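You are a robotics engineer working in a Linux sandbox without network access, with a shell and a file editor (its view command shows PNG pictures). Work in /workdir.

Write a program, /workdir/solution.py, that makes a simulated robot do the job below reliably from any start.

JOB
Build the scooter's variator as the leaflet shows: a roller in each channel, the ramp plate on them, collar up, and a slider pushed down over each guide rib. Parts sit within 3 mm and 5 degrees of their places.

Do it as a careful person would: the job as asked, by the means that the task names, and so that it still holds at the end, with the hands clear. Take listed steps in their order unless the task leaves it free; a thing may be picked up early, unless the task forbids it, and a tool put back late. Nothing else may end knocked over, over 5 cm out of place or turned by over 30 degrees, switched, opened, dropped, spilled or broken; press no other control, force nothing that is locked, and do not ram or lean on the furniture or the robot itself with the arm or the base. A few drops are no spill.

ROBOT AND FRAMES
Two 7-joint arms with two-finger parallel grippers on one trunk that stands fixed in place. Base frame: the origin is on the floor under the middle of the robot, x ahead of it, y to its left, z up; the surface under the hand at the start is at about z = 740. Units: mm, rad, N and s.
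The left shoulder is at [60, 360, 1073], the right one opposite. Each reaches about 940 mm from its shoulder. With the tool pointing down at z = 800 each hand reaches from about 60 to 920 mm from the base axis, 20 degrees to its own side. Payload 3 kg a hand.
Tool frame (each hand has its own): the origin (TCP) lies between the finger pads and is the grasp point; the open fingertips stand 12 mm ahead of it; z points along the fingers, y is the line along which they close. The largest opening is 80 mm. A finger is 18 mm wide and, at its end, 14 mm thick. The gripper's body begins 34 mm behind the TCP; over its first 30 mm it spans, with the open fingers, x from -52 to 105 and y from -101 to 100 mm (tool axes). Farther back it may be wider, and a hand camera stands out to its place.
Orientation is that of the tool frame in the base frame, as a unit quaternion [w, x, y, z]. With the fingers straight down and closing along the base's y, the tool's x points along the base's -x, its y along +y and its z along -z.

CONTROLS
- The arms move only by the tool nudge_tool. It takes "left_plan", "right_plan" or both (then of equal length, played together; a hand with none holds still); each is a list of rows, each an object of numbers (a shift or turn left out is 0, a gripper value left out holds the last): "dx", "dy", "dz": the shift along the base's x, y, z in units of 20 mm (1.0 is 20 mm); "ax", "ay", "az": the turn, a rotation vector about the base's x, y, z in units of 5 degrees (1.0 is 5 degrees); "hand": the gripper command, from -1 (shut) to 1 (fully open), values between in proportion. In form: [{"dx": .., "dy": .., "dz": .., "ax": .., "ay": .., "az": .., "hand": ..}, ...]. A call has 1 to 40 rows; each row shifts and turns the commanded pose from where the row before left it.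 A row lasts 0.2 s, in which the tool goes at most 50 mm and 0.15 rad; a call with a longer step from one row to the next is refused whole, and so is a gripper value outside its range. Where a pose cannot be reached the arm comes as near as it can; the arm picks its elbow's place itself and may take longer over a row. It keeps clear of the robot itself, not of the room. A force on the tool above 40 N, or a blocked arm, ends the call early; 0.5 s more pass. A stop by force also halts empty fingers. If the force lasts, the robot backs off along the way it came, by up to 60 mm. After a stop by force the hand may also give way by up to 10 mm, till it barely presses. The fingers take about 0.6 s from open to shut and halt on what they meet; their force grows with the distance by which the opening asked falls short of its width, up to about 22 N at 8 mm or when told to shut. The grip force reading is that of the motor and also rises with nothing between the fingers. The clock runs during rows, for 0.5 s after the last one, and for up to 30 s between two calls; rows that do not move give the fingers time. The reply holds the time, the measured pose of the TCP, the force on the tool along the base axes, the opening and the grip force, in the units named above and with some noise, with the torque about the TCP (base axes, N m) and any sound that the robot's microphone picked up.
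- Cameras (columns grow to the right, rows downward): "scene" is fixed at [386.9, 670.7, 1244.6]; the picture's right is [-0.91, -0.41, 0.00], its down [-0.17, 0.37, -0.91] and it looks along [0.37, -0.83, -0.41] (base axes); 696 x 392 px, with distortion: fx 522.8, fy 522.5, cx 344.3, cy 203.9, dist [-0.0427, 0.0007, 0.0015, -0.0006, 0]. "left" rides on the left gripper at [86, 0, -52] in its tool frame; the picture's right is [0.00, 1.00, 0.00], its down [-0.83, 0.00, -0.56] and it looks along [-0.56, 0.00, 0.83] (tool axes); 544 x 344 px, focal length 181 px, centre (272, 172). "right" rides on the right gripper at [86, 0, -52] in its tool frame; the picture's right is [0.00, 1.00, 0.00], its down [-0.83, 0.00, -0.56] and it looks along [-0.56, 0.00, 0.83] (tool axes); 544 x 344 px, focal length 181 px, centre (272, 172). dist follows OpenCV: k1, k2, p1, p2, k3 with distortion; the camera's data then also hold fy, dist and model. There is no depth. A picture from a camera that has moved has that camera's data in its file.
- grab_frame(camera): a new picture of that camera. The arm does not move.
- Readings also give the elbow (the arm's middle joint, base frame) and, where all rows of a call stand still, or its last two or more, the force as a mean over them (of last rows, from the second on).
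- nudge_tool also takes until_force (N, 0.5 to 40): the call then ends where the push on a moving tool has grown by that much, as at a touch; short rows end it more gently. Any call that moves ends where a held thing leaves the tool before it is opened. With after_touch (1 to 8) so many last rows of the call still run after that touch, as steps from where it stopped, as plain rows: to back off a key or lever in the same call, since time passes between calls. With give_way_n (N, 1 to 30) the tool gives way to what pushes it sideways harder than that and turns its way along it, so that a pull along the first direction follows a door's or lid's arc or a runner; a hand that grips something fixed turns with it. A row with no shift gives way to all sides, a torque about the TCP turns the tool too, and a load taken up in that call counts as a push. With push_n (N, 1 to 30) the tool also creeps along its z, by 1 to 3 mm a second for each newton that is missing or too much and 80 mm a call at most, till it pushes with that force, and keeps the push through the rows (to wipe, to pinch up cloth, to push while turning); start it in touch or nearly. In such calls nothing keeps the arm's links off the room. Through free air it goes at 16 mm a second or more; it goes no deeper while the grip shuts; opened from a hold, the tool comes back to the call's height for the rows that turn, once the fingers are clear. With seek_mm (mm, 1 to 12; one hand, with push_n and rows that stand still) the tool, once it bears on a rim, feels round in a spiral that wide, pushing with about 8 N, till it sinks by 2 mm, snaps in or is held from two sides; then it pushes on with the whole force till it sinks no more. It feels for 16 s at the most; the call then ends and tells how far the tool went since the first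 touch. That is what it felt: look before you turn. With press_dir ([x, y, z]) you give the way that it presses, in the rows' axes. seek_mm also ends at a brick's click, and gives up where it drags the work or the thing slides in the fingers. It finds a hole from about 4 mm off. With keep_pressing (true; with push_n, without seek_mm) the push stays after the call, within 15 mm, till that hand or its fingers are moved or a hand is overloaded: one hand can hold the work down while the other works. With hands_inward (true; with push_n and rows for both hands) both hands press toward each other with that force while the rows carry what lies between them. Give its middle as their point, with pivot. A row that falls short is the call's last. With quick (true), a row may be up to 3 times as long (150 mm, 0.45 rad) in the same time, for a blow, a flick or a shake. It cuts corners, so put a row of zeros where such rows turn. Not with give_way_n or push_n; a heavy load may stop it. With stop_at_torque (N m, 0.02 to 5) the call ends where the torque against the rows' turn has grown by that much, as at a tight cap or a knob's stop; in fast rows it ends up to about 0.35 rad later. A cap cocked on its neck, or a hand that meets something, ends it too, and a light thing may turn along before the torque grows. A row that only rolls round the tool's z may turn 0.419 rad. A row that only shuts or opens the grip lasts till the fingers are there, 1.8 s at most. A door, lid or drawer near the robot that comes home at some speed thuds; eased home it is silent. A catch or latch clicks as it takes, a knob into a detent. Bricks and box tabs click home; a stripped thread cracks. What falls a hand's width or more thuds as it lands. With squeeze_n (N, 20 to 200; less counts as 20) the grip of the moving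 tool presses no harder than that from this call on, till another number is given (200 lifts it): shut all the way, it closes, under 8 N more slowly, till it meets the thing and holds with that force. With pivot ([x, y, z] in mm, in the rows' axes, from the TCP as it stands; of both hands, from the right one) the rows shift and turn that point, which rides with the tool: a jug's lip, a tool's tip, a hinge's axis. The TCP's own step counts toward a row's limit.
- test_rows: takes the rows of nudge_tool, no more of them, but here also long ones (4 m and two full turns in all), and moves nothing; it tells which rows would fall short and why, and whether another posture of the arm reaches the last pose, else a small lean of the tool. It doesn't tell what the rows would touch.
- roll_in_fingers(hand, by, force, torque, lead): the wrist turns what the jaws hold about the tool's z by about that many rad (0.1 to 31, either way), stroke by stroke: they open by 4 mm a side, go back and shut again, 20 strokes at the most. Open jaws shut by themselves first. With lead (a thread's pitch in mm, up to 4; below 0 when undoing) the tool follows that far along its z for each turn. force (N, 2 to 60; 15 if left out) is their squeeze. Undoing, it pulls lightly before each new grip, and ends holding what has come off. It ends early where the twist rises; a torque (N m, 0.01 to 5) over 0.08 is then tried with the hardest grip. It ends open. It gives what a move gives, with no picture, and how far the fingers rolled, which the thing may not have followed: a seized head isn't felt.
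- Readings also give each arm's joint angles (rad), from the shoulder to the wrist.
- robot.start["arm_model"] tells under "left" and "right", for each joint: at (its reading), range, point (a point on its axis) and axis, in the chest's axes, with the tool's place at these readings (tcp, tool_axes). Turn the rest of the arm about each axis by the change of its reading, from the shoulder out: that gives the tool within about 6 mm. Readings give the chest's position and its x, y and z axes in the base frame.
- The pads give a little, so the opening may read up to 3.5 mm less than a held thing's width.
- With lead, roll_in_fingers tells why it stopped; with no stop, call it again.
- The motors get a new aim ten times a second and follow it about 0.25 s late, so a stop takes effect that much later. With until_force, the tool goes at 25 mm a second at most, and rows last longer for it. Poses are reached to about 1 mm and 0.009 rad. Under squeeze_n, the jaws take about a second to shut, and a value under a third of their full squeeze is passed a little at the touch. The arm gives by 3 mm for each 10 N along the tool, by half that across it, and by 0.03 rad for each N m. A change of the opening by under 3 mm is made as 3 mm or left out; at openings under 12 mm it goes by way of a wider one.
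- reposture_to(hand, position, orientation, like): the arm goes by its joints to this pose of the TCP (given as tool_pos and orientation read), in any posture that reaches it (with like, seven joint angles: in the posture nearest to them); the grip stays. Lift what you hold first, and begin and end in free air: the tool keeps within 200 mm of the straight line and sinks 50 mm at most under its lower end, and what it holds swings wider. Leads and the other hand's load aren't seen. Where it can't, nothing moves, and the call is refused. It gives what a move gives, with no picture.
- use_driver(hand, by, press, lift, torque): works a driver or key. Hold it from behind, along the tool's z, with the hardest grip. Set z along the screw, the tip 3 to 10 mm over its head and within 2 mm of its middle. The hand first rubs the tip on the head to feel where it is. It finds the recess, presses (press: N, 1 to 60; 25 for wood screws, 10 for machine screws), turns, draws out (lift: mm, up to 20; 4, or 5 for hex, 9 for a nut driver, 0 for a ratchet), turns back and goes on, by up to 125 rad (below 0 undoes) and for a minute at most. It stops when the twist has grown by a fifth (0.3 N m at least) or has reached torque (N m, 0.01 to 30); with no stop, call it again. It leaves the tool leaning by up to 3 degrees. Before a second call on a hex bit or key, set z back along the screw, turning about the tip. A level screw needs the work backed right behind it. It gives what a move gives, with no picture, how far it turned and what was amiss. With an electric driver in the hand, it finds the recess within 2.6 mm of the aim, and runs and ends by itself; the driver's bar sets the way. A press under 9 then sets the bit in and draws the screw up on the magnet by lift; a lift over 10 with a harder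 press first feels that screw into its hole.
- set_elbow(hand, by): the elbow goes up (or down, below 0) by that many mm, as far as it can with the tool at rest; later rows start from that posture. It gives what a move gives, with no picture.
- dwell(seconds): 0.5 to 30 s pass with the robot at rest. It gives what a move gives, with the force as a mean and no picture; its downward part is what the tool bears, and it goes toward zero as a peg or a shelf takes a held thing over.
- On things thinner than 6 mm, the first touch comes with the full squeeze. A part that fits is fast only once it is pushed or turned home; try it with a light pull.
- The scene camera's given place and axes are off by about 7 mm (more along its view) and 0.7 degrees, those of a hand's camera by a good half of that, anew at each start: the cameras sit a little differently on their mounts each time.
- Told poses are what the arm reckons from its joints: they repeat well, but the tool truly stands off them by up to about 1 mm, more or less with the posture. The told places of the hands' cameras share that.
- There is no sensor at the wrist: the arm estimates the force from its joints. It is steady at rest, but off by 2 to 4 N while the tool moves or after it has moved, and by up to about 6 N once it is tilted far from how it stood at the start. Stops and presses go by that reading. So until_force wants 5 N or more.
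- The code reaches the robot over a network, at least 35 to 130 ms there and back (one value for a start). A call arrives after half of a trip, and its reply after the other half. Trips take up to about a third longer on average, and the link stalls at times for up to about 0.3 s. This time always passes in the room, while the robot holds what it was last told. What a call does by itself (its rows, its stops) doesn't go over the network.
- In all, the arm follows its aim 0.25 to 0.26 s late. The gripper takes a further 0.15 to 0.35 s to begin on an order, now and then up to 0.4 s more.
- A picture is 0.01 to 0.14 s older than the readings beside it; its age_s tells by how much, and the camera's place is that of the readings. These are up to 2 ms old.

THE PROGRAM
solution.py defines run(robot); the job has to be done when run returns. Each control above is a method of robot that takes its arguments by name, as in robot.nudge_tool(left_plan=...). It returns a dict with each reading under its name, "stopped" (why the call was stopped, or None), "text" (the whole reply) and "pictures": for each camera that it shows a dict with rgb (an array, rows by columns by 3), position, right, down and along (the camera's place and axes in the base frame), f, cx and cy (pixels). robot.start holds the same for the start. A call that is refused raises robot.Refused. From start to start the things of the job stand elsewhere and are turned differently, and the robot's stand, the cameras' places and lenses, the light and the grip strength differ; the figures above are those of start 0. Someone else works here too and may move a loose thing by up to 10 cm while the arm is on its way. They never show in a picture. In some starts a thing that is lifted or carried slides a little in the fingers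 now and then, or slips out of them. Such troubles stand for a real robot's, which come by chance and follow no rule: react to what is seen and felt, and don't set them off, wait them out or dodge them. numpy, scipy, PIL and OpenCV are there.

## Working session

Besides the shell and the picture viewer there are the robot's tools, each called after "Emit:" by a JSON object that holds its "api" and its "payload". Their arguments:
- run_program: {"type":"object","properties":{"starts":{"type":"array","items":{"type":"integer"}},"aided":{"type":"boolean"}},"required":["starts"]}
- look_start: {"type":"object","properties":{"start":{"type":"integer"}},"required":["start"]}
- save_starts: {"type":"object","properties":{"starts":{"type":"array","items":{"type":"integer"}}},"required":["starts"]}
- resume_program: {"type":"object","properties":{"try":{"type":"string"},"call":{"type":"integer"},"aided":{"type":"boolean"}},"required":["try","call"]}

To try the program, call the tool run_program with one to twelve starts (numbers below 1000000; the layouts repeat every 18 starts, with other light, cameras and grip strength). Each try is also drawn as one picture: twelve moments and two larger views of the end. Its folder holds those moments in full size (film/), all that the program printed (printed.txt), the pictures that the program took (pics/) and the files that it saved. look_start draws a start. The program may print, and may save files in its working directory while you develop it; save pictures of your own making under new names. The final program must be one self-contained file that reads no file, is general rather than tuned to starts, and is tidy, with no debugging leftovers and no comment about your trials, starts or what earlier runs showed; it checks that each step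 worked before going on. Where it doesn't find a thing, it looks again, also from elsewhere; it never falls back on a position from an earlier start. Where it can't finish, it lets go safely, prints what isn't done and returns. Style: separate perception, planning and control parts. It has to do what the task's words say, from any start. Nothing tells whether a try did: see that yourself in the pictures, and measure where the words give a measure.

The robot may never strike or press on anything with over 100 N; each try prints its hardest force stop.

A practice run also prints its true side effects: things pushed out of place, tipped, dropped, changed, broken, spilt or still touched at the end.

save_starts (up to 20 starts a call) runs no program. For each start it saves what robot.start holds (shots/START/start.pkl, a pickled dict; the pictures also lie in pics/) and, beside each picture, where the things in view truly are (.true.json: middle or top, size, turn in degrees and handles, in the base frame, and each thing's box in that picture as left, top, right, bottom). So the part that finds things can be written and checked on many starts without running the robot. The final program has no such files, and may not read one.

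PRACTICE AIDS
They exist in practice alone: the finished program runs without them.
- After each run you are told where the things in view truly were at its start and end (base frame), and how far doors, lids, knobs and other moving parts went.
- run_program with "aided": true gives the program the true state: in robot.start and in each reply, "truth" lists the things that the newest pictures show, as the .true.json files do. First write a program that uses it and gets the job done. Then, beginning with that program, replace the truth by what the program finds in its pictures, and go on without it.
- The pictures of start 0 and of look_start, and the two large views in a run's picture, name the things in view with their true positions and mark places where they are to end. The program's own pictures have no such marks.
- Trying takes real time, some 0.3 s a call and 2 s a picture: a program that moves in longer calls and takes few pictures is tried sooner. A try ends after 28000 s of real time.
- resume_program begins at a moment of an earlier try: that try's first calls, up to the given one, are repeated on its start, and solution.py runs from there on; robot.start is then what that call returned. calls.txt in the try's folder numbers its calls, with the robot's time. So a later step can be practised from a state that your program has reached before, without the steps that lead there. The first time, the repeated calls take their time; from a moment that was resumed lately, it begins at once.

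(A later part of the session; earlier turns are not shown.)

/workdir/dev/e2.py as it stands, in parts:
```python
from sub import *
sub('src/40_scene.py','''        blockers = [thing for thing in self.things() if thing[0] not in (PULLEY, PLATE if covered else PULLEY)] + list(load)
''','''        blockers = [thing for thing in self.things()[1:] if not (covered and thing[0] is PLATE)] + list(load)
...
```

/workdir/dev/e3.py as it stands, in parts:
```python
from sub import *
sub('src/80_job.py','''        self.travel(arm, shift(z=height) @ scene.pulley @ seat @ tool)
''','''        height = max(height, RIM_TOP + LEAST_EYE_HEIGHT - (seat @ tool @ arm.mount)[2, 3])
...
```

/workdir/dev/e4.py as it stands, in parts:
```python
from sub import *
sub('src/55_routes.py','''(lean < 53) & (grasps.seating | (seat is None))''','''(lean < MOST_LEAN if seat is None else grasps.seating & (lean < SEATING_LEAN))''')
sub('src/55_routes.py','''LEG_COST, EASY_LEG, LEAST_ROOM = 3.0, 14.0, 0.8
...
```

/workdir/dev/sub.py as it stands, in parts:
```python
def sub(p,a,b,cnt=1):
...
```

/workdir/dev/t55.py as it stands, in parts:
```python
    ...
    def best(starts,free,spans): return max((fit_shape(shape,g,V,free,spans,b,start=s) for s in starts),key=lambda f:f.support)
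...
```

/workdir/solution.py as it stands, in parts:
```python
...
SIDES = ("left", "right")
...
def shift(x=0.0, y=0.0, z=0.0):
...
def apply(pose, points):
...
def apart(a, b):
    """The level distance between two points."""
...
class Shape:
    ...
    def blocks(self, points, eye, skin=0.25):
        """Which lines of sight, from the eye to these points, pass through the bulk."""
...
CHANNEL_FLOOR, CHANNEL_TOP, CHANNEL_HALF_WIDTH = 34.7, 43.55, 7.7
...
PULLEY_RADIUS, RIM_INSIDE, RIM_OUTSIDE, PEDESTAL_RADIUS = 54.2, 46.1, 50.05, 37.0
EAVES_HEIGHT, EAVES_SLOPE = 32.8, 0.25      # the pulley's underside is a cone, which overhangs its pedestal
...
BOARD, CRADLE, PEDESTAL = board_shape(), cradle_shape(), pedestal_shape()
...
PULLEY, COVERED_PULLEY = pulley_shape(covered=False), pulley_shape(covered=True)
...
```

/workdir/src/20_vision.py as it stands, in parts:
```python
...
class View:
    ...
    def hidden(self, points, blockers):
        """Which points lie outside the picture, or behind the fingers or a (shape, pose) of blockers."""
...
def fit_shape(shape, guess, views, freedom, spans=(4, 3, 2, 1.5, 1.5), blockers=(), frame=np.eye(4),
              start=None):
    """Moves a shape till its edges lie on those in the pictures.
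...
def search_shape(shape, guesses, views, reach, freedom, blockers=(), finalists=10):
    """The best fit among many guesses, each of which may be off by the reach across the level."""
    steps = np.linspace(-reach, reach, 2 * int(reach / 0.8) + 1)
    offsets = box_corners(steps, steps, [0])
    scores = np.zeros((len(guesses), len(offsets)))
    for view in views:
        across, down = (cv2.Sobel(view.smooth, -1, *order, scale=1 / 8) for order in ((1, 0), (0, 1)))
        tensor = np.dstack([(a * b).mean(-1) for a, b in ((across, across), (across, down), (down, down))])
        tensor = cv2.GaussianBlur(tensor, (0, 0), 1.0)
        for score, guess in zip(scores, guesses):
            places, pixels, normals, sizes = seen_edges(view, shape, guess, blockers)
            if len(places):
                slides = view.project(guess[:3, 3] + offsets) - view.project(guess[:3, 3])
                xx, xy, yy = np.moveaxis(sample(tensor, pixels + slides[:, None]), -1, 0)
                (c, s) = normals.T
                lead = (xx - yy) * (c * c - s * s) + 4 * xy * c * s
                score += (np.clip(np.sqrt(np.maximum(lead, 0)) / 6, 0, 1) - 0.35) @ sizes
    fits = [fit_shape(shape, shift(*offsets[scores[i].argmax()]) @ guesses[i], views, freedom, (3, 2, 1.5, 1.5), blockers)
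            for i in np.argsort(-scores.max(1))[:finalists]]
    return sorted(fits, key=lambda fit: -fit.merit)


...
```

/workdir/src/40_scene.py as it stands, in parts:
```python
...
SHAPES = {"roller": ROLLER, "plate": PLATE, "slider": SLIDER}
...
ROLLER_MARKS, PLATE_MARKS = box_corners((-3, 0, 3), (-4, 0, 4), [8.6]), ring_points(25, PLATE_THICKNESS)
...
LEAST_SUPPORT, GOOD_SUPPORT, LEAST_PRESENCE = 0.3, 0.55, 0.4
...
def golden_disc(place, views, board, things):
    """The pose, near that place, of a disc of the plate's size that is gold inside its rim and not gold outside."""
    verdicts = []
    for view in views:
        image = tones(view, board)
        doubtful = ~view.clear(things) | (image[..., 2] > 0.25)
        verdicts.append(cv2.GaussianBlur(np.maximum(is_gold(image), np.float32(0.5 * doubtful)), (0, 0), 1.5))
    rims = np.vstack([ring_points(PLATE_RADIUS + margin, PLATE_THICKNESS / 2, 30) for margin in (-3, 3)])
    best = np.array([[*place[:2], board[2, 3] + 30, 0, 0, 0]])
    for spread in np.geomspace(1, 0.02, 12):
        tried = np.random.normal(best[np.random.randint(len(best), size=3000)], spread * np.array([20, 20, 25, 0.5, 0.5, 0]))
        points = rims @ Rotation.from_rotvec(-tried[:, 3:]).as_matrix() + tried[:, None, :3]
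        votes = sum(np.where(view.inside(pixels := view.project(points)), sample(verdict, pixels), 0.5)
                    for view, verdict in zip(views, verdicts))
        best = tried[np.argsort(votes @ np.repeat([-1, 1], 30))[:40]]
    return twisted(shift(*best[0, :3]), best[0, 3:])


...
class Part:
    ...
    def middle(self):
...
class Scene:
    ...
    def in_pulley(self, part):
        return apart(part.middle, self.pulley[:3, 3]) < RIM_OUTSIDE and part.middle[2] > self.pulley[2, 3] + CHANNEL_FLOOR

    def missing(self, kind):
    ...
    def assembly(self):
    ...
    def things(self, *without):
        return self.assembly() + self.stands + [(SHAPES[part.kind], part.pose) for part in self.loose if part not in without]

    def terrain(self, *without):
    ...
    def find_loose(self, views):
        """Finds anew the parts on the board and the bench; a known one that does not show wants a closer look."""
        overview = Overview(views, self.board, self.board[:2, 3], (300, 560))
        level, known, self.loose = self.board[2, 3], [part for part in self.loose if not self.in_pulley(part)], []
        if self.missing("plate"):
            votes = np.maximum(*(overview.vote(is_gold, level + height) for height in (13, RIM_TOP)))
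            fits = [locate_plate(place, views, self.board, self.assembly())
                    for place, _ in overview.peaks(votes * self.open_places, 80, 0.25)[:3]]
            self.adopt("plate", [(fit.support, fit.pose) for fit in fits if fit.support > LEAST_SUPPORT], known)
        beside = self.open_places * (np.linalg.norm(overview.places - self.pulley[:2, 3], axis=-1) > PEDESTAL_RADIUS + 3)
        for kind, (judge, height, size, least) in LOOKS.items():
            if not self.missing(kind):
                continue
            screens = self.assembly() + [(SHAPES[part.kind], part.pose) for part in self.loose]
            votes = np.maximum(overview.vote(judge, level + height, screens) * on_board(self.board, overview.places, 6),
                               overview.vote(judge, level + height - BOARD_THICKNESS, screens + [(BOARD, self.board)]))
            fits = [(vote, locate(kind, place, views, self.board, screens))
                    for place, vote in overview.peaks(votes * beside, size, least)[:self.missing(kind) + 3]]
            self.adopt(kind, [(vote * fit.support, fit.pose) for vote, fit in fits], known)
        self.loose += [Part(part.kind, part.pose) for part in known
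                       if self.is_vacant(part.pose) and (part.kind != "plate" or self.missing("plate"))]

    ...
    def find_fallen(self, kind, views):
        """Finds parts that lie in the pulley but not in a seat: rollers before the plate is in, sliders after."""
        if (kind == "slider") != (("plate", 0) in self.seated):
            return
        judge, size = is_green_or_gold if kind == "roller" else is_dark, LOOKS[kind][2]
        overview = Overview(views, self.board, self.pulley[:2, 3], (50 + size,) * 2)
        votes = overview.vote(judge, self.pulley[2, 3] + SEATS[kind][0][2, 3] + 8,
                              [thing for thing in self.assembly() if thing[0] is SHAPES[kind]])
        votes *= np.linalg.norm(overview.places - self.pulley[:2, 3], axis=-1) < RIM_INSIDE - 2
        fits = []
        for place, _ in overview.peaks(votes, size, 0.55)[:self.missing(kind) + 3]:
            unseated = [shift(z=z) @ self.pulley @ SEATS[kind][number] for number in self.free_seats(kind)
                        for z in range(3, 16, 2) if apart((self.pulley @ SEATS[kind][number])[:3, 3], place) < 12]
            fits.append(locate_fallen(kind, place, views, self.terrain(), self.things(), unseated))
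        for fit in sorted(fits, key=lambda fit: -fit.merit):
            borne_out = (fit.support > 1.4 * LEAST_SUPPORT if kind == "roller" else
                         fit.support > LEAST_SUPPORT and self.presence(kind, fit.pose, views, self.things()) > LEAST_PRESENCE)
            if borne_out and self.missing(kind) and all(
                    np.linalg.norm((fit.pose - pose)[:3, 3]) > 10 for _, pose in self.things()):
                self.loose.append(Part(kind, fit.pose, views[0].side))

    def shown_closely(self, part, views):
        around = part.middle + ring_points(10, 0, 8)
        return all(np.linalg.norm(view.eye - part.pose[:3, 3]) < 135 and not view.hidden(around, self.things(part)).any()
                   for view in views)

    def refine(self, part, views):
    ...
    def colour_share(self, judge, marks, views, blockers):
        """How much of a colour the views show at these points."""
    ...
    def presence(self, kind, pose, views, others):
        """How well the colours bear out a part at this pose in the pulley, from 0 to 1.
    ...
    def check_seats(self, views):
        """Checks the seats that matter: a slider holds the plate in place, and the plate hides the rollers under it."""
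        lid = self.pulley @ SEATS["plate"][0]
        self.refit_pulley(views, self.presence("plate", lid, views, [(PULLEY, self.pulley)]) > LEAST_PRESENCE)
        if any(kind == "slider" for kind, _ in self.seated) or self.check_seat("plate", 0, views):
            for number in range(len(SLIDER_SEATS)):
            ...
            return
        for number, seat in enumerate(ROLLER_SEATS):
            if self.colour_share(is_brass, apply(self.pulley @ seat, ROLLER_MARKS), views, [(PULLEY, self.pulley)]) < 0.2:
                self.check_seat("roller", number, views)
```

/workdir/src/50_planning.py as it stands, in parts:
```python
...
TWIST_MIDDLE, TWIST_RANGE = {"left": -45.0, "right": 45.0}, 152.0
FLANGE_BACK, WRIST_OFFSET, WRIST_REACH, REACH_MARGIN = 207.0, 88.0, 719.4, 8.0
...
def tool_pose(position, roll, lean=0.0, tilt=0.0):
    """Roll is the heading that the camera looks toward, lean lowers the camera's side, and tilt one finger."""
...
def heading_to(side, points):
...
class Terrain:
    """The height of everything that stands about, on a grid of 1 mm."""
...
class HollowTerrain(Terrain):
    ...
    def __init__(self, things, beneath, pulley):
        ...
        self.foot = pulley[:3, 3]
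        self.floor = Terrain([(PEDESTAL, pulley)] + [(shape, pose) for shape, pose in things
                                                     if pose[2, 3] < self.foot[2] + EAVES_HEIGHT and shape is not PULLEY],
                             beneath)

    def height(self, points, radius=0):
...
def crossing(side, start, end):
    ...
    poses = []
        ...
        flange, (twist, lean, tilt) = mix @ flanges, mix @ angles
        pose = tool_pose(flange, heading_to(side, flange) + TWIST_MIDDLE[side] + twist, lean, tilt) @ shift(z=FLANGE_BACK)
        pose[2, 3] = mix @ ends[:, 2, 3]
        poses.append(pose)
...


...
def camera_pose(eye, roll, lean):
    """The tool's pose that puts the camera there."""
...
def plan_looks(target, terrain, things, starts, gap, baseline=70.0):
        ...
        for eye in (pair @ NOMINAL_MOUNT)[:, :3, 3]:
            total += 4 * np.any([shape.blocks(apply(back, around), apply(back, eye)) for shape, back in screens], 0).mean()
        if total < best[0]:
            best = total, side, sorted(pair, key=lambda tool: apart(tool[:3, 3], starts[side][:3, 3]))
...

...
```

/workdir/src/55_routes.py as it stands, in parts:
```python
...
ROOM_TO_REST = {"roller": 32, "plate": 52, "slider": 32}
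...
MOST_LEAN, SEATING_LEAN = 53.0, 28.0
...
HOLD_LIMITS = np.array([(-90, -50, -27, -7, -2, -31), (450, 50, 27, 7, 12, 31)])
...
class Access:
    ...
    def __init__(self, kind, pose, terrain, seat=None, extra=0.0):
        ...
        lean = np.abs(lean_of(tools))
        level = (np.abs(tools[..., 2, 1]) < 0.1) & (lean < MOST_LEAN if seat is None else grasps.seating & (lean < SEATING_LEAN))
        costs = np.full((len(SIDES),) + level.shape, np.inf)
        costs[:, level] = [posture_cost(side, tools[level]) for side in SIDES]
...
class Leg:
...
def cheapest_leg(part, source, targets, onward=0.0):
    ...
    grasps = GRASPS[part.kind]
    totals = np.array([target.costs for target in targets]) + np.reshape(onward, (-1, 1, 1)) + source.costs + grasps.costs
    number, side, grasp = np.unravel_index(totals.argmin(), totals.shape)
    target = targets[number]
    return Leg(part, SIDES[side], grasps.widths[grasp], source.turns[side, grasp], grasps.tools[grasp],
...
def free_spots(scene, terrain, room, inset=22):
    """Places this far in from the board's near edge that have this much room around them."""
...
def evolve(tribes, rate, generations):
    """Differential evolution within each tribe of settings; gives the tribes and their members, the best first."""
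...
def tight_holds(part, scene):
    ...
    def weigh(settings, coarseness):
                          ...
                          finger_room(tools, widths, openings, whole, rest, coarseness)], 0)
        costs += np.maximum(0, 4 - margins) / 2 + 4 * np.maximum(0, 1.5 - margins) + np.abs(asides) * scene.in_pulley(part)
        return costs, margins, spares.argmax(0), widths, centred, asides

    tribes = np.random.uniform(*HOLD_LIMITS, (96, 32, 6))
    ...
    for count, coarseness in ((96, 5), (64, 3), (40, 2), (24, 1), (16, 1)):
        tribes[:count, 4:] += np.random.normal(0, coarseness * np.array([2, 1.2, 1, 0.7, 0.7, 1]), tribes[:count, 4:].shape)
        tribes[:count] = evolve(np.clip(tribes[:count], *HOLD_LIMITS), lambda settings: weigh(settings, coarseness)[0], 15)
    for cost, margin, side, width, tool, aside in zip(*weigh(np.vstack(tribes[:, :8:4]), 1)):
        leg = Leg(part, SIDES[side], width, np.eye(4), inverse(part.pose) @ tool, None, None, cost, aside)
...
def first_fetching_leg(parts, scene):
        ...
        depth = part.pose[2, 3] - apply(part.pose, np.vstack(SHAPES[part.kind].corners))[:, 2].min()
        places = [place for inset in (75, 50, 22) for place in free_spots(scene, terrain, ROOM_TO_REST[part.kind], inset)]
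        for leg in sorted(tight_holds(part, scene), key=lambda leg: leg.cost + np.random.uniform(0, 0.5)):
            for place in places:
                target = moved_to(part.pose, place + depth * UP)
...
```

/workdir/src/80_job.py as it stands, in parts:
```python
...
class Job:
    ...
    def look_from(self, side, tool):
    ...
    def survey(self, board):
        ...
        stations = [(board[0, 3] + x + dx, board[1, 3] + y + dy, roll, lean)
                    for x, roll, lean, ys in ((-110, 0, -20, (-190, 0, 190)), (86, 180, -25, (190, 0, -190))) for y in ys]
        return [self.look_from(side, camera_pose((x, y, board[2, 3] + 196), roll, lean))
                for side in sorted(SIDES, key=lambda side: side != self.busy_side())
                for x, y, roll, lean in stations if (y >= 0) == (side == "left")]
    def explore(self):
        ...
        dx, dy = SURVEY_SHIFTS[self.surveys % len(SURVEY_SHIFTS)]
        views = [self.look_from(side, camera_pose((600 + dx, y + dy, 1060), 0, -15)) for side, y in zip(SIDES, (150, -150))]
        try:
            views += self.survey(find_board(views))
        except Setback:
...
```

```bash
cd /workdir; cp -r src dev/src_before_wrap; python - <<'E'
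import sys; sys.path.insert(0,'dev')
from sub import *
sub('src/20_vision.py','''    fits = [fit_shape(shape, shift(*offsets[scores[i].argmax()]) @ guesses[i], views, freedom, (3, 2, 1.5, 1.5), blockers)
''','''    fits = [fit_shape(shape, shift(*offsets[scores[i].argmax()]) @ guesses[i], views, freedom, (3, 2, 1.5, 1.5),
                      blockers)
''')
sub('src/40_scene.py','''        tried = np.random.normal(best[np.random.randint(len(best), size=3000)], spread * np.array([20, 20, 25, 0.5, 0.5, 0]))
''','''        tried = np.random.normal(best[np.random.randint(len(best), size=3000)],
                                 spread * np.array([20, 20, 25, 0.5, 0.5, 0]))
''')
sub('src/40_scene.py','''        return apart(part.middle, self.pulley[:3, 3]) < RIM_OUTSIDE and part.middle[2] > self.pulley[2, 3] + CHANNEL_FLOOR
''','''        foot = self.pulley[:3, 3]
        return apart(part.middle, foot) < RIM_OUTSIDE and part.middle[2] > foot[2] + CHANNEL_FLOOR
''')
sub('src/40_scene.py','''        return self.assembly() + self.stands + [(SHAPES[part.kind], part.pose) for part in self.loose if part not in without]
''','''        loose = [(SHAPES[part.kind], part.pose) for part in self.loose if part not in without]
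        return self.assembly() + self.stands + loose
''')
sub('src/40_scene.py','''        beside = self.open_places * (np.linalg.norm(overview.places - self.pulley[:2, 3], axis=-1) > PEDESTAL_RADIUS + 3)
''','''        off_axis = np.linalg.norm(overview.places - self.pulley[:2, 3], axis=-1)
        beside = self.open_places * (off_axis > PEDESTAL_RADIUS + 3)
''')
sub('src/40_scene.py','''            borne_out = (fit.support > 1.4 * LEAST_SUPPORT if kind == "roller" else
                         fit.support > LEAST_SUPPORT and self.presence(kind, fit.pose, views, self.things()) > LEAST_PRESENCE)
''','''            borne_out = (fit.support > 1.4 * LEAST_SUPPORT if kind == "roller" else fit.support > LEAST_SUPPORT
                         and self.presence(kind, fit.pose, views, self.things()) > LEAST_PRESENCE)
''')
sub('src/40_scene.py','''        return all(np.linalg.norm(view.eye - part.pose[:3, 3]) < 135 and not view.hidden(around, self.things(part)).any()
                   for view in views)
''','''        return all(np.linalg.norm(view.eye - part.pose[:3, 3]) < 135
                   and not view.hidden(around, self.things(part)).any() for view in views)
''')
sub('src/40_scene.py','''            if self.colour_share(is_brass, apply(self.pulley @ seat, ROLLER_MARKS), views, [(PULLEY, self.pulley)]) < 0.2:
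''','''            marks = apply(self.pulley @ seat, ROLLER_MARKS)
            if self.colour_share(is_brass, marks, views, [(PULLEY, self.pulley)]) < 0.2:
''')
sub('src/50_planning.py','''        self.floor = Terrain([(PEDESTAL, pulley)] + [(shape, pose) for shape, pose in things
                                                     if pose[2, 3] < self.foot[2] + EAVES_HEIGHT and shape is not PULLEY],
                             beneath)
''','''        low = [(shape, pose) for shape, pose in things
               if pose[2, 3] < self.foot[2] + EAVES_HEIGHT and shape is not PULLEY]
        self.floor = Terrain([(PEDESTAL, pulley)] + low, beneath)
''')
sub('src/50_planning.py','''        pose = tool_pose(flange, heading_to(side, flange) + TWIST_MIDDLE[side] + twist, lean, tilt) @ shift(z=FLANGE_BACK)
''','''        roll = heading_to(side, flange) + TWIST_MIDDLE[side] + twist
        pose = tool_pose(flange, roll, lean, tilt) @ shift(z=FLANGE_BACK)
''')
sub('src/50_planning.py','''            total += 4 * np.any([shape.blocks(apply(back, around), apply(back, eye)) for shape, back in screens], 0).mean()
''','''            screened = [shape.blocks(apply(back, around), apply(back, eye)) for shape, back in screens]
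            total += 4 * np.any(screened, 0).mean()
''')
sub('src/55_routes.py','''        level = (np.abs(tools[..., 2, 1]) < 0.1) & (lean < MOST_LEAN if seat is None else grasps.seating & (lean < SEATING_LEAN))
''','''        upright = lean < MOST_LEAN if seat is None else grasps.seating & (lean < SEATING_LEAN)
        level = upright & (np.abs(tools[..., 2, 1]) < 0.1)
''')
sub('src/55_routes.py','''    totals = np.array([target.costs for target in targets]) + np.reshape(onward, (-1, 1, 1)) + source.costs + grasps.costs
''','''    totals = np.array([target.costs for target in targets]) + np.reshape(onward, (-1, 1, 1))
    totals = totals + source.costs + grasps.costs
''')
sub('src/55_routes.py','''        costs += np.maximum(0, 4 - margins) / 2 + 4 * np.maximum(0, 1.5 - margins) + np.abs(asides) * scene.in_pulley(part)
''','''        costs += np.maximum(0, 4 - margins) / 2 + 4 * np.maximum(0, 1.5 - margins)
        costs += np.abs(asides) * scene.in_pulley(part)
''')
sub('src/55_routes.py','''        tribes[:count, 4:] += np.random.normal(0, coarseness * np.array([2, 1.2, 1, 0.7, 0.7, 1]), tribes[:count, 4:].shape)
        tribes[:count] = evolve(np.clip(tribes[:count], *HOLD_LIMITS), lambda settings: weigh(settings, coarseness)[0], 15)
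''','''        best = tribes[:count]
        best[:, 4:] += np.random.normal(0, coarseness * np.array([2, 1.2, 1, 0.7, 0.7, 1]), best[:, 4:].shape)
        best[:] = evolve(np.clip(best, *HOLD_LIMITS), lambda settings: weigh(settings, coarseness)[0], 15)
''')
sub('src/55_routes.py','''        places = [place for inset in (75, 50, 22) for place in free_spots(scene, terrain, ROOM_TO_REST[part.kind], inset)]
''','''        places = [place for inset in (75, 50, 22)
                  for place in free_spots(scene, terrain, ROOM_TO_REST[part.kind], inset)]
''')
sub('src/80_job.py','''                    for x, roll, lean, ys in ((-110, 0, -20, (-190, 0, 190)), (86, 180, -25, (190, 0, -190))) for y in ys]
''','''                    for x, roll, lean, ys in ((-110, 0, -20, (-190, 0, 190)), (86, 180, -25, (190, 0, -190)))
                    for y in ys]
''')
sub('src/80_job.py','''        views = [self.look_from(side, camera_pose((600 + dx, y + dy, 1060), 0, -15)) for side, y in zip(SIDES, (150, -150))]
''','''        views = [self.look_from(side, camera_pose((600 + dx, y + dy, 1060), 0, -15))
                 for side, y in zip(SIDES, (150, -150))]
''')
E
./build.sh final; awk 'length>120{print FILENAME":"FNR": "$0}' solution.py; cat dev/t73.py | head -40
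```

```text
2069 solution.py
from lib import *
C=pickle.load(open('tight.pkl','rb'))
def load(case):
    c,board,pulley,H,seated,loose,k,stands=case
    sc=Scene.__new__(Scene); sc.board,sc.pulley,sc.seated=board,pulley,seated
    sc.ground=Terrain([]); h=H.astype(np.float32); 
    for z in (board[2,3],board[2,3]-14): h[np.abs(h-z)<0.6]=z
    sc.ground.heights=h
    sc.loose=[Part(*p) for p in loose]; sc.stands=[(CRADLE,p) if isinstance(s,str) else block(s,p) for s,p in stands]
    return c,sc,sc.loose[k]
```

Emit:
{"api": "run_program", "payload": {"starts": [200,201,202,203,204,205,206,207,208,209,210,211], "aided": false}}

```text
start 200: the program ran to its end; ended at 627 s after 325 calls; force stops 0; side effects: none; picture: runs/040_start200/film.png
truly, at the start (base frame, mm): roller weight middle [799.0, 155.0, 768.0], turned -90.0 degrees; roller weight middle [799.0, 100.0, 768.0], turned -90.0 degrees; roller weight middle [799.0, 45.0, 768.0], turned -90.0 degrees; roller weight middle [719.0, 155.0, 768.0], turned -90.0 degrees; roller weight middle [719.0, 100.0, 768.0], turned -90.0 degrees; roller weight middle [719.0, 45.0, 768.0], turned -90.0 degrees; ramp plate middle [804.0, -215.0, 771.0], turned -50.0 degrees; guide slider middle [799.0, -318.0, 762.0], turned -16.0 degrees; guide slider middle [760.0, 112.0, 762.0], turned -16.0 degrees; guide slider middle [659.0, -213.0, 762.0], turned -144.0 degrees; variator pulley middle [769.0, -50.0, 799.0], turned -90.0 degrees; variator board middle [744.0, -50.0, 780.0], turned -90.0 degrees
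truly, at the end (base frame, mm): ramp plate middle [769.0, -50.0, 814.0], turned 30.0 degrees; guide slider middle [788.0, -17.0, 810.0], turned 61.0 degrees; guide slider middle [731.0, -50.0, 810.0], turned -180.0 degrees; guide slider middle [788.0, -82.0, 810.0], turned -60.0 degrees
The variator is built.

start 201: the program ran to its end; ended at 1231 s after 596 calls; force stops 0; side effects: none; picture: runs/040_start201/film.png
truly, at the start (base frame, mm): roller weight middle [799.0, 155.0, 768.0], turned -90.0 degrees; roller weight middle [799.0, 100.0, 768.0], turned -90.0 degrees; roller weight middle [799.0, 45.0, 768.0], turned -90.0 degrees; roller weight middle [719.0, 155.0, 768.0], turned -90.0 degrees; roller weight middle [719.0, 100.0, 768.0], turned -90.0 degrees; roller weight middle [719.0, 45.0, 768.0], turned -90.0 degrees; ramp plate middle [804.0, -215.0, 771.0], turned -50.0 degrees; guide slider middle [870.0, 110.0, 762.0], turned 136.0 degrees; guide slider middle [713.0, -123.0, 762.0], turned -83.0 degrees; guide slider middle [615.0, -167.0, 762.0], turned -24.0 degrees; variator pulley middle [769.0, -50.0, 799.0], turned -90.0 degrees; variator board middle [744.0, -50.0, 780.0], turned -90.0 degrees
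truly, at the end (base frame, mm): ramp plate middle [770.0, -50.0, 814.0], turned -89.0 degrees; guide slider middle [732.0, -51.0, 810.0], turned -179.0 degrees; guide slider middle [789.0, -82.0, 810.0], turned -60.0 degrees; guide slider middle [789.0, -16.0, 810.0], turned 63.0 degrees
Setback: the plate slipped out of the fingers.
Setback: the plate did not go down onto the rollers.
Setback: the slider did not go down its rib.
Setback: the slider is no longer where it was.
The variator is built.

start 202: the program ran to its end; ended at 710 s after 374 calls; force stops 0; side effects: none; picture: runs/040_start202/film.png
truly, at the start (base frame, mm): roller weight middle [799.0, 255.0, 768.0], turned -90.0 degrees; roller weight middle [799.0, 200.0, 768.0], turned -90.0 degrees; roller weight middle [799.0, 145.0, 768.0], turned -90.0 degrees; roller weight middle [719.0, 255.0, 768.0], turned -90.0 degrees; roller weight middle [719.0, 200.0, 768.0], turned -90.0 degrees; roller weight middle [719.0, 145.0, 768.0], turned -90.0 degrees; ramp plate middle [804.0, -115.0, 771.0], turned -50.0 degrees; guide slider middle [600.0, 133.0, 762.0], turned 133.0 degrees; guide slider middle [682.0, -176.0, 762.0], turned 41.0 degrees; guide slider middle [771.0, -21.0, 762.0], turned 22.0 degrees; variator pulley middle [769.0, 50.0, 799.0], turned -90.0 degrees
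truly, at the end (base frame, mm): ramp plate middle [769.0, 49.0, 814.0], turned -90.0 degrees; guide slider middle [788.0, 82.0, 810.0], turned 60.0 degrees; guide slider middle [731.0, 50.0, 810.0], turned 180.0 degrees; guide slider middle [789.0, 16.0, 810.0], turned -61.0 degrees
The variator is built.

start 203: the program ran to its end; ended at 775 s after 401 calls; force stops 0; side effects: none; picture: runs/040_start203/film.png
truly, at the start (base frame, mm): roller weight middle [799.0, 255.0, 768.0], turned -90.0 degrees; roller weight middle [799.0, 200.0, 768.0], turned -90.0 degrees; roller weight middle [799.0, 145.0, 768.0], turned -90.0 degrees; roller weight middle [719.0, 255.0, 768.0], turned -90.0 degrees; roller weight middle [719.0, 200.0, 768.0], turned -90.0 degrees; roller weight middle [719.0, 145.0, 768.0], turned -90.0 degrees; ramp plate middle [804.0, -115.0, 771.0], turned -50.0 degrees; guide slider middle [618.0, -189.0, 762.0], turned 178.0 degrees; guide slider middle [636.0, 212.0, 762.0], turned 104.0 degrees; guide slider middle [760.0, -248.0, 746.0], turned 123.0 degrees; variator pulley middle [769.0, 50.0, 799.0], turned -90.0 degrees; variator board middle [744.0, 50.0, 780.0], turned -90.0 degrees
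truly, at the end (base frame, mm): ramp plate middle [769.0, 50.0, 814.0], turned 28.0 degrees; guide slider middle [732.0, 52.0, 810.0], turned 177.0 degrees; guide slider middle [789.0, 83.0, 810.0], turned 57.0 degrees; guide slider middle [787.0, 16.0, 810.0], turned -62.0 degrees
Setback: the slider is no longer where it was.
The variator is built.

start 204: the program ran to its end; ended at 661 s after 346 calls; force stops 0; side effects: none; picture: runs/040_start204/film.png
truly, at the start (base frame, mm): roller weight middle [799.0, 155.0, 768.0], turned -90.0 degrees; roller weight middle [799.0, 100.0, 768.0], turned -90.0 degrees; roller weight middle [799.0, 45.0, 768.0], turned -90.0 degrees; roller weight middle [719.0, 155.0, 768.0], turned -90.0 degrees; roller weight middle [719.0, 100.0, 768.0], turned -90.0 degrees; roller weight middle [719.0, 45.0, 768.0], turned -90.0 degrees; ramp plate middle [804.0, -215.0, 771.0], turned -50.0 degrees; guide slider middle [691.0, -53.0, 762.0], turned 130.0 degrees; guide slider middle [621.0, 117.0, 762.0], turned -10.0 degrees; guide slider middle [619.0, -312.0, 762.0], turned -130.0 degrees; variator pulley middle [769.0, -50.0, 799.0], turned -90.0 degrees; variator board middle [744.0, -50.0, 780.0], turned -90.0 degrees
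truly, at the end (base frame, mm): roller weight middle [768.0, -23.0, 798.0], turned -90.0 degrees; roller weight middle [746.0, -37.0, 798.0], turned -29.0 degrees; roller weight middle [792.0, -63.0, 798.0], turned -30.0 degrees; roller weight middle [770.0, -76.0, 798.0], turned -91.0 degrees; roller weight middle [791.0, -36.0, 798.0], turned -150.0 degrees; roller weight middle [746.0, -63.0, 798.0], turned -150.0 degrees; ramp plate middle [769.0, -50.0, 814.0], turned 150.0 degrees; guide slider middle [730.0, -50.0, 810.0], turned -179.0 degrees; guide slider middle [788.0, -16.0, 810.0], turned 61.0 degrees; guide slider middle [788.0, -82.0, 810.0], turned -60.0 degrees
The variator is built.

start 205: the program ran to its end; ended at 796 s after 402 calls; force stops 0; side effects: none; picture: runs/040_start205/film.png
truly, at the start (base frame, mm): roller weight middle [799.0, 155.0, 768.0], turned -90.0 degrees; roller weight middle [799.0, 100.0, 768.0], turned -90.0 degrees; roller weight middle [799.0, 45.0, 768.0], turned -90.0 degrees; roller weight middle [719.0, 155.0, 768.0], turned -90.0 degrees; roller weight middle [719.0, 100.0, 768.0], turned -90.0 degrees; roller weight middle [719.0, 45.0, 768.0], turned -90.0 degrees; ramp plate middle [804.0, -215.0, 771.0], turned -50.0 degrees; guide slider middle [630.0, -305.0, 762.0], turned -102.0 degrees; guide slider middle [890.0, -214.0, 762.0], turned -31.0 degrees; guide slider middle [575.0, -68.0, 746.0], turned -12.0 degrees; variator pulley middle [769.0, -50.0, 799.0], turned -90.0 degrees; variator board middle [744.0, -50.0, 780.0], turned -90.0 degrees
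truly, at the end (base frame, mm): ramp plate middle [770.0, -50.0, 814.0], turned -90.0 degrees; guide slider middle [788.0, -17.0, 810.0], turned 61.0 degrees; guide slider middle [788.0, -83.0, 810.0], turned -61.0 degrees
Setback: the slider slipped out of the fingers.
The variator is built.

start 206: the program ran to its end; ended at 761 s after 402 calls; force stops 0; side effects: none; picture: runs/040_start206/film.png
truly, at the start (base frame, mm): roller weight middle [799.0, 55.0, 768.0], turned -90.0 degrees; roller weight middle [799.0, 0.0, 768.0], turned -90.0 degrees; roller weight middle [799.0, -55.0, 768.0], turned -90.0 degrees; roller weight middle [719.0, 55.0, 768.0], turned -90.0 degrees; roller weight middle [719.0, 0.0, 768.0], turned -90.0 degrees; roller weight middle [719.0, -55.0, 768.0], turned -90.0 degrees; ramp plate middle [804.0, -315.0, 771.0], turned -50.0 degrees; guide slider middle [565.0, -408.0, 748.0], turned 108.0 degrees; guide slider middle [711.0, -410.0, 762.0], turned -64.0 degrees; guide slider middle [670.0, -23.0, 762.0], turned 154.0 degrees
truly, at the end (base frame, mm): roller weight middle [746.0, -164.0, 798.0], turned -149.0 degrees; roller weight middle [746.0, -137.0, 798.0], turned 151.0 degrees; ramp plate middle [769.0, -150.0, 814.0], turned -90.0 degrees; guide slider middle [787.0, -116.0, 810.0], turned 61.0 degrees; guide slider middle [730.0, -151.0, 810.0], turned -179.0 degrees; guide slider middle [788.0, -183.0, 810.0], turned -59.0 degrees; variator pulley middle [769.0, -150.0, 799.0], turned -89.0 degrees
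The variator is built.

start 207: the program ran to its end; ended at 754 s after 372 calls; force stops 0; side effects: none; picture: runs/040_start207/film.png
truly, at the start (base frame, mm): roller weight middle [799.0, 205.0, 768.0], turned -90.0 degrees; roller weight middle [799.0, 150.0, 768.0], turned -90.0 degrees; roller weight middle [799.0, 95.0, 768.0], turned -90.0 degrees; roller weight middle [719.0, 205.0, 768.0], turned -90.0 degrees; roller weight middle [719.0, 150.0, 768.0], turned -90.0 degrees; roller weight middle [719.0, 95.0, 768.0], turned -90.0 degrees; ramp plate middle [804.0, -165.0, 771.0], turned -50.0 degrees; guide slider middle [676.0, 25.0, 762.0], turned -31.0 degrees; guide slider middle [617.0, -256.0, 762.0], turned -175.0 degrees; guide slider middle [699.0, -161.0, 762.0], turned 8.0 degrees; variator pulley middle [769.0, 0.0, 799.0], turned -90.0 degrees; variator board middle [744.0, 0.0, 780.0], turned -90.0 degrees
truly, at the end (base frame, mm): ramp plate middle [769.0, 0.0, 814.0], turned -91.0 degrees; guide slider middle [789.0, 34.0, 810.0], turned 60.0 degrees; guide slider middle [788.0, -33.0, 810.0], turned -61.0 degrees; guide slider middle [731.0, 1.0, 810.0], turned 180.0 degrees
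Setback: the roller slipped out of the fingers.
The variator is built.

start 208: the program ran to its end; ended at 676 s after 344 calls; force stops 0; side effects: none; picture: runs/040_start208/film.png
truly, at the start (base frame, mm): roller weight middle [799.0, 205.0, 768.0], turned -90.0 degrees; roller weight middle [799.0, 150.0, 768.0], turned -90.0 degrees; roller weight middle [799.0, 95.0, 768.0], turned -90.0 degrees; roller weight middle [719.0, 205.0, 768.0], turned -90.0 degrees; roller weight middle [719.0, 150.0, 768.0], turned -90.0 degrees; roller weight middle [719.0, 95.0, 768.0], turned -90.0 degrees; ramp plate middle [804.0, -165.0, 771.0], turned -50.0 degrees; guide slider middle [765.0, 72.0, 762.0], turned -124.0 degrees; guide slider middle [667.0, -119.0, 762.0], turned -172.0 degrees; guide slider middle [887.0, -46.0, 762.0], turned -33.0 degrees
truly, at the end (base frame, mm): ramp plate middle [770.0, 0.0, 814.0], turned -87.0 degrees; guide slider middle [790.0, -32.0, 810.0], turned -57.0 degrees; guide slider middle [731.0, -3.0, 810.0], turned -177.0 degrees; guide slider middle [786.0, 34.0, 810.0], turned 64.0 degrees
The variator is built.

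start 209: the program ran to its end; ended at 859 s after 423 calls; force stops 0; side effects: none; picture: runs/040_start209/film.png
truly, at the start (base frame, mm): roller weight middle [799.0, 155.0, 768.0], turned -90.0 degrees; roller weight middle [799.0, 100.0, 768.0], turned -90.0 degrees; roller weight middle [799.0, 45.0, 768.0], turned -90.0 degrees; roller weight middle [719.0, 155.0, 768.0], turned -90.0 degrees; roller weight middle [719.0, 100.0, 768.0], turned -90.0 degrees; roller weight middle [719.0, 45.0, 768.0], turned -90.0 degrees; ramp plate middle [804.0, -215.0, 771.0], turned -50.0 degrees; guide slider middle [628.0, -40.0, 762.0], turned 155.0 degrees; guide slider middle [860.0, -20.0, 762.0], turned -97.0 degrees; guide slider middle [639.0, -173.0, 762.0], turned -102.0 degrees; variator pulley middle [769.0, -50.0, 799.0], turned -90.0 degrees
truly, at the end (base frame, mm): ramp plate middle [769.0, -51.0, 814.0], turned -90.0 degrees; guide slider middle [730.0, -51.0, 810.0], turned -180.0 degrees; guide slider middle [787.0, -18.0, 810.0], turned 60.0 degrees; guide slider middle [788.0, -83.0, 810.0], turned -59.0 degrees
The variator is built.

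start 210: the program ran to its end; ended at 740 s after 367 calls; force stops 0; side effects: none; picture: runs/040_start210/film.png
truly, at the start (base frame, mm): roller weight middle [799.0, 155.0, 768.0], turned -90.0 degrees; roller weight middle [799.0, 100.0, 768.0], turned -90.0 degrees; roller weight middle [799.0, 45.0, 768.0], turned -90.0 degrees; roller weight middle [719.0, 155.0, 768.0], turned -90.0 degrees; roller weight middle [719.0, 100.0, 768.0], turned -90.0 degrees; roller weight middle [719.0, 45.0, 768.0], turned -90.0 degrees; ramp plate middle [804.0, -215.0, 771.0], turned -50.0 degrees; guide slider middle [868.0, 69.0, 762.0], turned 10.0 degrees; guide slider middle [721.0, -187.0, 762.0], turned -164.0 degrees; guide slider middle [821.0, -308.0, 762.0], turned -154.0 degrees; variator pulley middle [769.0, -50.0, 799.0], turned -90.0 degrees; variator board middle [744.0, -50.0, 780.0], turned -90.0 degrees
truly, at the end (base frame, mm): ramp plate middle [768.0, -50.0, 814.0], turned -89.0 degrees; guide slider middle [786.0, -16.0, 810.0], turned 61.0 degrees; guide slider middle [787.0, -82.0, 810.0], turned -62.0 degrees; guide slider middle [730.0, -50.0, 810.0], turned -179.0 degrees
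The variator is built.

start 211: the program ran to its end; ended at 934 s after 448 calls; force stops 0; side effects: none; picture: runs/040_start211/film.png
truly, at the start (base frame, mm): roller weight middle [799.0, 105.0, 768.0], turned -90.0 degrees; roller weight middle [799.0, 50.0, 768.0], turned -90.0 degrees; roller weight middle [799.0, -5.0, 768.0], turned -90.0 degrees; roller weight middle [719.0, 105.0, 768.0], turned -90.0 degrees; roller weight middle [719.0, 50.0, 768.0], turned -90.0 degrees; roller weight middle [719.0, -5.0, 768.0], turned -90.0 degrees; ramp plate middle [804.0, -265.0, 771.0], turned -50.0 degrees; guide slider middle [622.0, 21.0, 762.0], turned -104.0 degrees; guide slider middle [631.0, -74.0, 762.0], turned 100.0 degrees; guide slider middle [909.0, -230.0, 746.0], turned -135.0 degrees; variator pulley middle [769.0, -100.0, 799.0], turned -90.0 degrees; variator board middle [744.0, -100.0, 780.0], turned -90.0 degrees
truly, at the end (base frame, mm): ramp plate middle [769.0, -99.0, 814.0], turned 30.0 degrees; guide slider middle [788.0, -132.0, 810.0], turned -60.0 degrees; guide slider middle [730.0, -100.0, 810.0], turned -179.0 degrees; guide slider middle [788.0, -66.0, 810.0], turned 61.0 degrees
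Setback: the slider is no longer where it was.
The variator is built.
```

View /workdir/runs/040_start205/film.png

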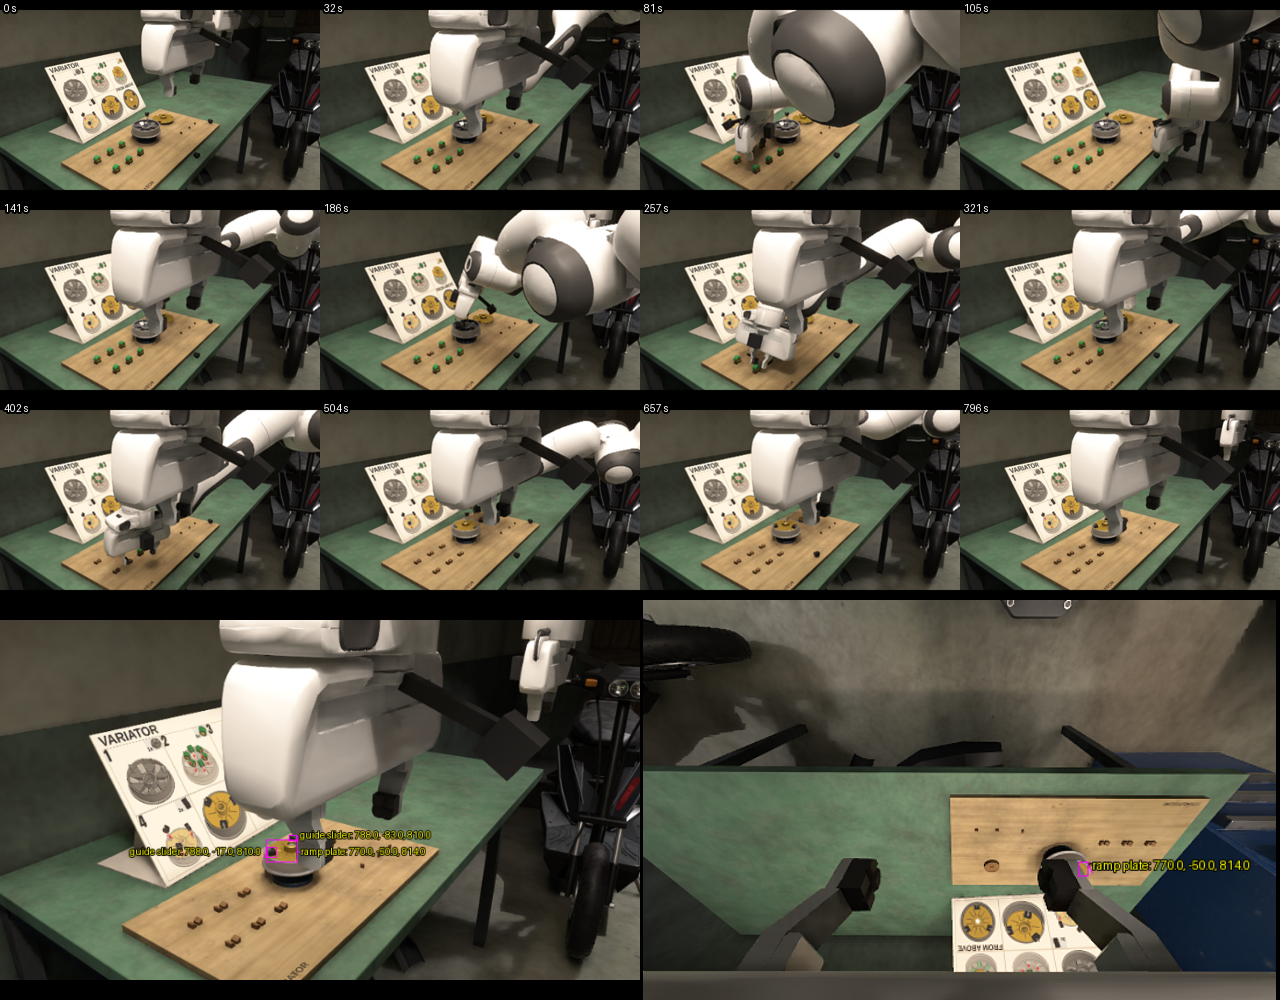

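```bash
cd /workdir; ls runs/040_start205 runs/040_start205/film; ls runs/040_start205/pics | tail -8; tail -12 runs/040_start205/calls.txt | cut -c1-200
```

```text
runs/040_start205:
calls.txt
film
film.png
pics
printed.txt
solution.py

runs/040_start205/film:
00_0s.png
01_32s.png
02_81s.png
03_105s.png
04_141s.png
05_186s.png
06_257s.png
07_321s.png
08_402s.png
09_504s.png
10_657s.png
11_796s.png
429_right.json
429_right.png
440_right.json
440_right.png
444_right.json
444_right.png
447_right.json
447_right.png
391 772.9 s nudge_tool
392 774.9 s nudge_tool
393 775.9 s dwell
394 776.0 s grab_frame
395 779.4 s nudge_tool
396 780.4 s nudge_tool
397 781.5 s dwell
398 781.5 s grab_frame
399 783.5 s nudge_tool
400 784.5 s dwell
401 784.6 s grab_frame
402 796.4 s nudge_tool
```

```bash
cd /workdir; cat > dev/ends.py <<'E'
import sys,glob,os,json,cv2,numpy as np,re
# last hand picture of each try, cropped about the middle, enlarged
tiles=[]
for d in sorted(glob.glob(f'/workdir/runs/{sys.argv[1]}*')):
    fs=sorted(glob.glob(d+'/pics/*.png'),key=lambda f:int(os.path.basename(f).split('_')[0]))
    f=fs[-int(sys.argv[2]) if len(sys.argv)>2 else -1]
    im=cv2.imread(f); 
    hsv=cv2.cvtColor(im,cv2.COLOR_BGR2HSV)
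    cx,cy=272,185
    c=im[cy-105:cy+105,cx-125:cx+125]
    c=cv2.resize(c,None,fx=1.6,fy=1.6,interpolation=cv2.INTER_CUBIC)
    cv2.putText(c,d.split('start')[1],(4,18),0,0.6,(255,255,255),2)
    tiles.append(c)
while len(tiles)%4: tiles.append(np.zeros_like(tiles[0]))
cv2.imwrite('/workdir/dev/ends.png',np.vstack([np.hstack(tiles[i:i+4]) for i in range(0,len(tiles),4)]))
E
python dev/ends.py 040
```

```text
(no output)
```

View /workdir/dev/ends.png

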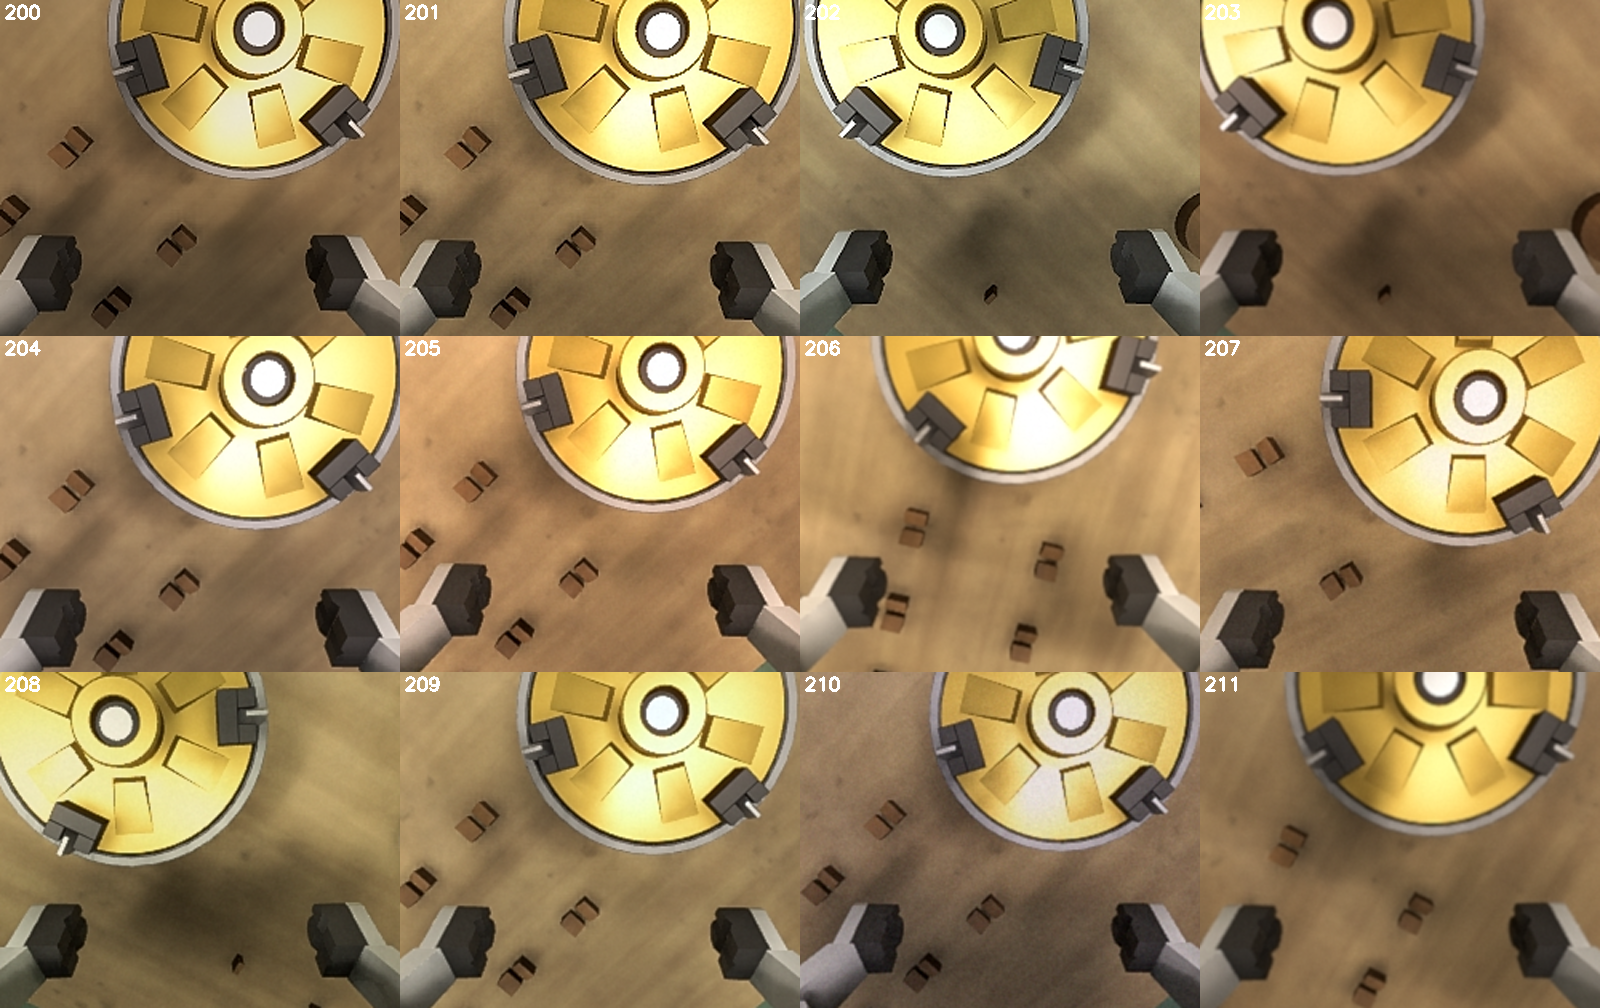

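```bash
cd /workdir; sed -i 's/cx,cy=272,185/cx,cy=285,105/' dev/ends.py; python dev/ends.py 040
```

```text
(no output)
```

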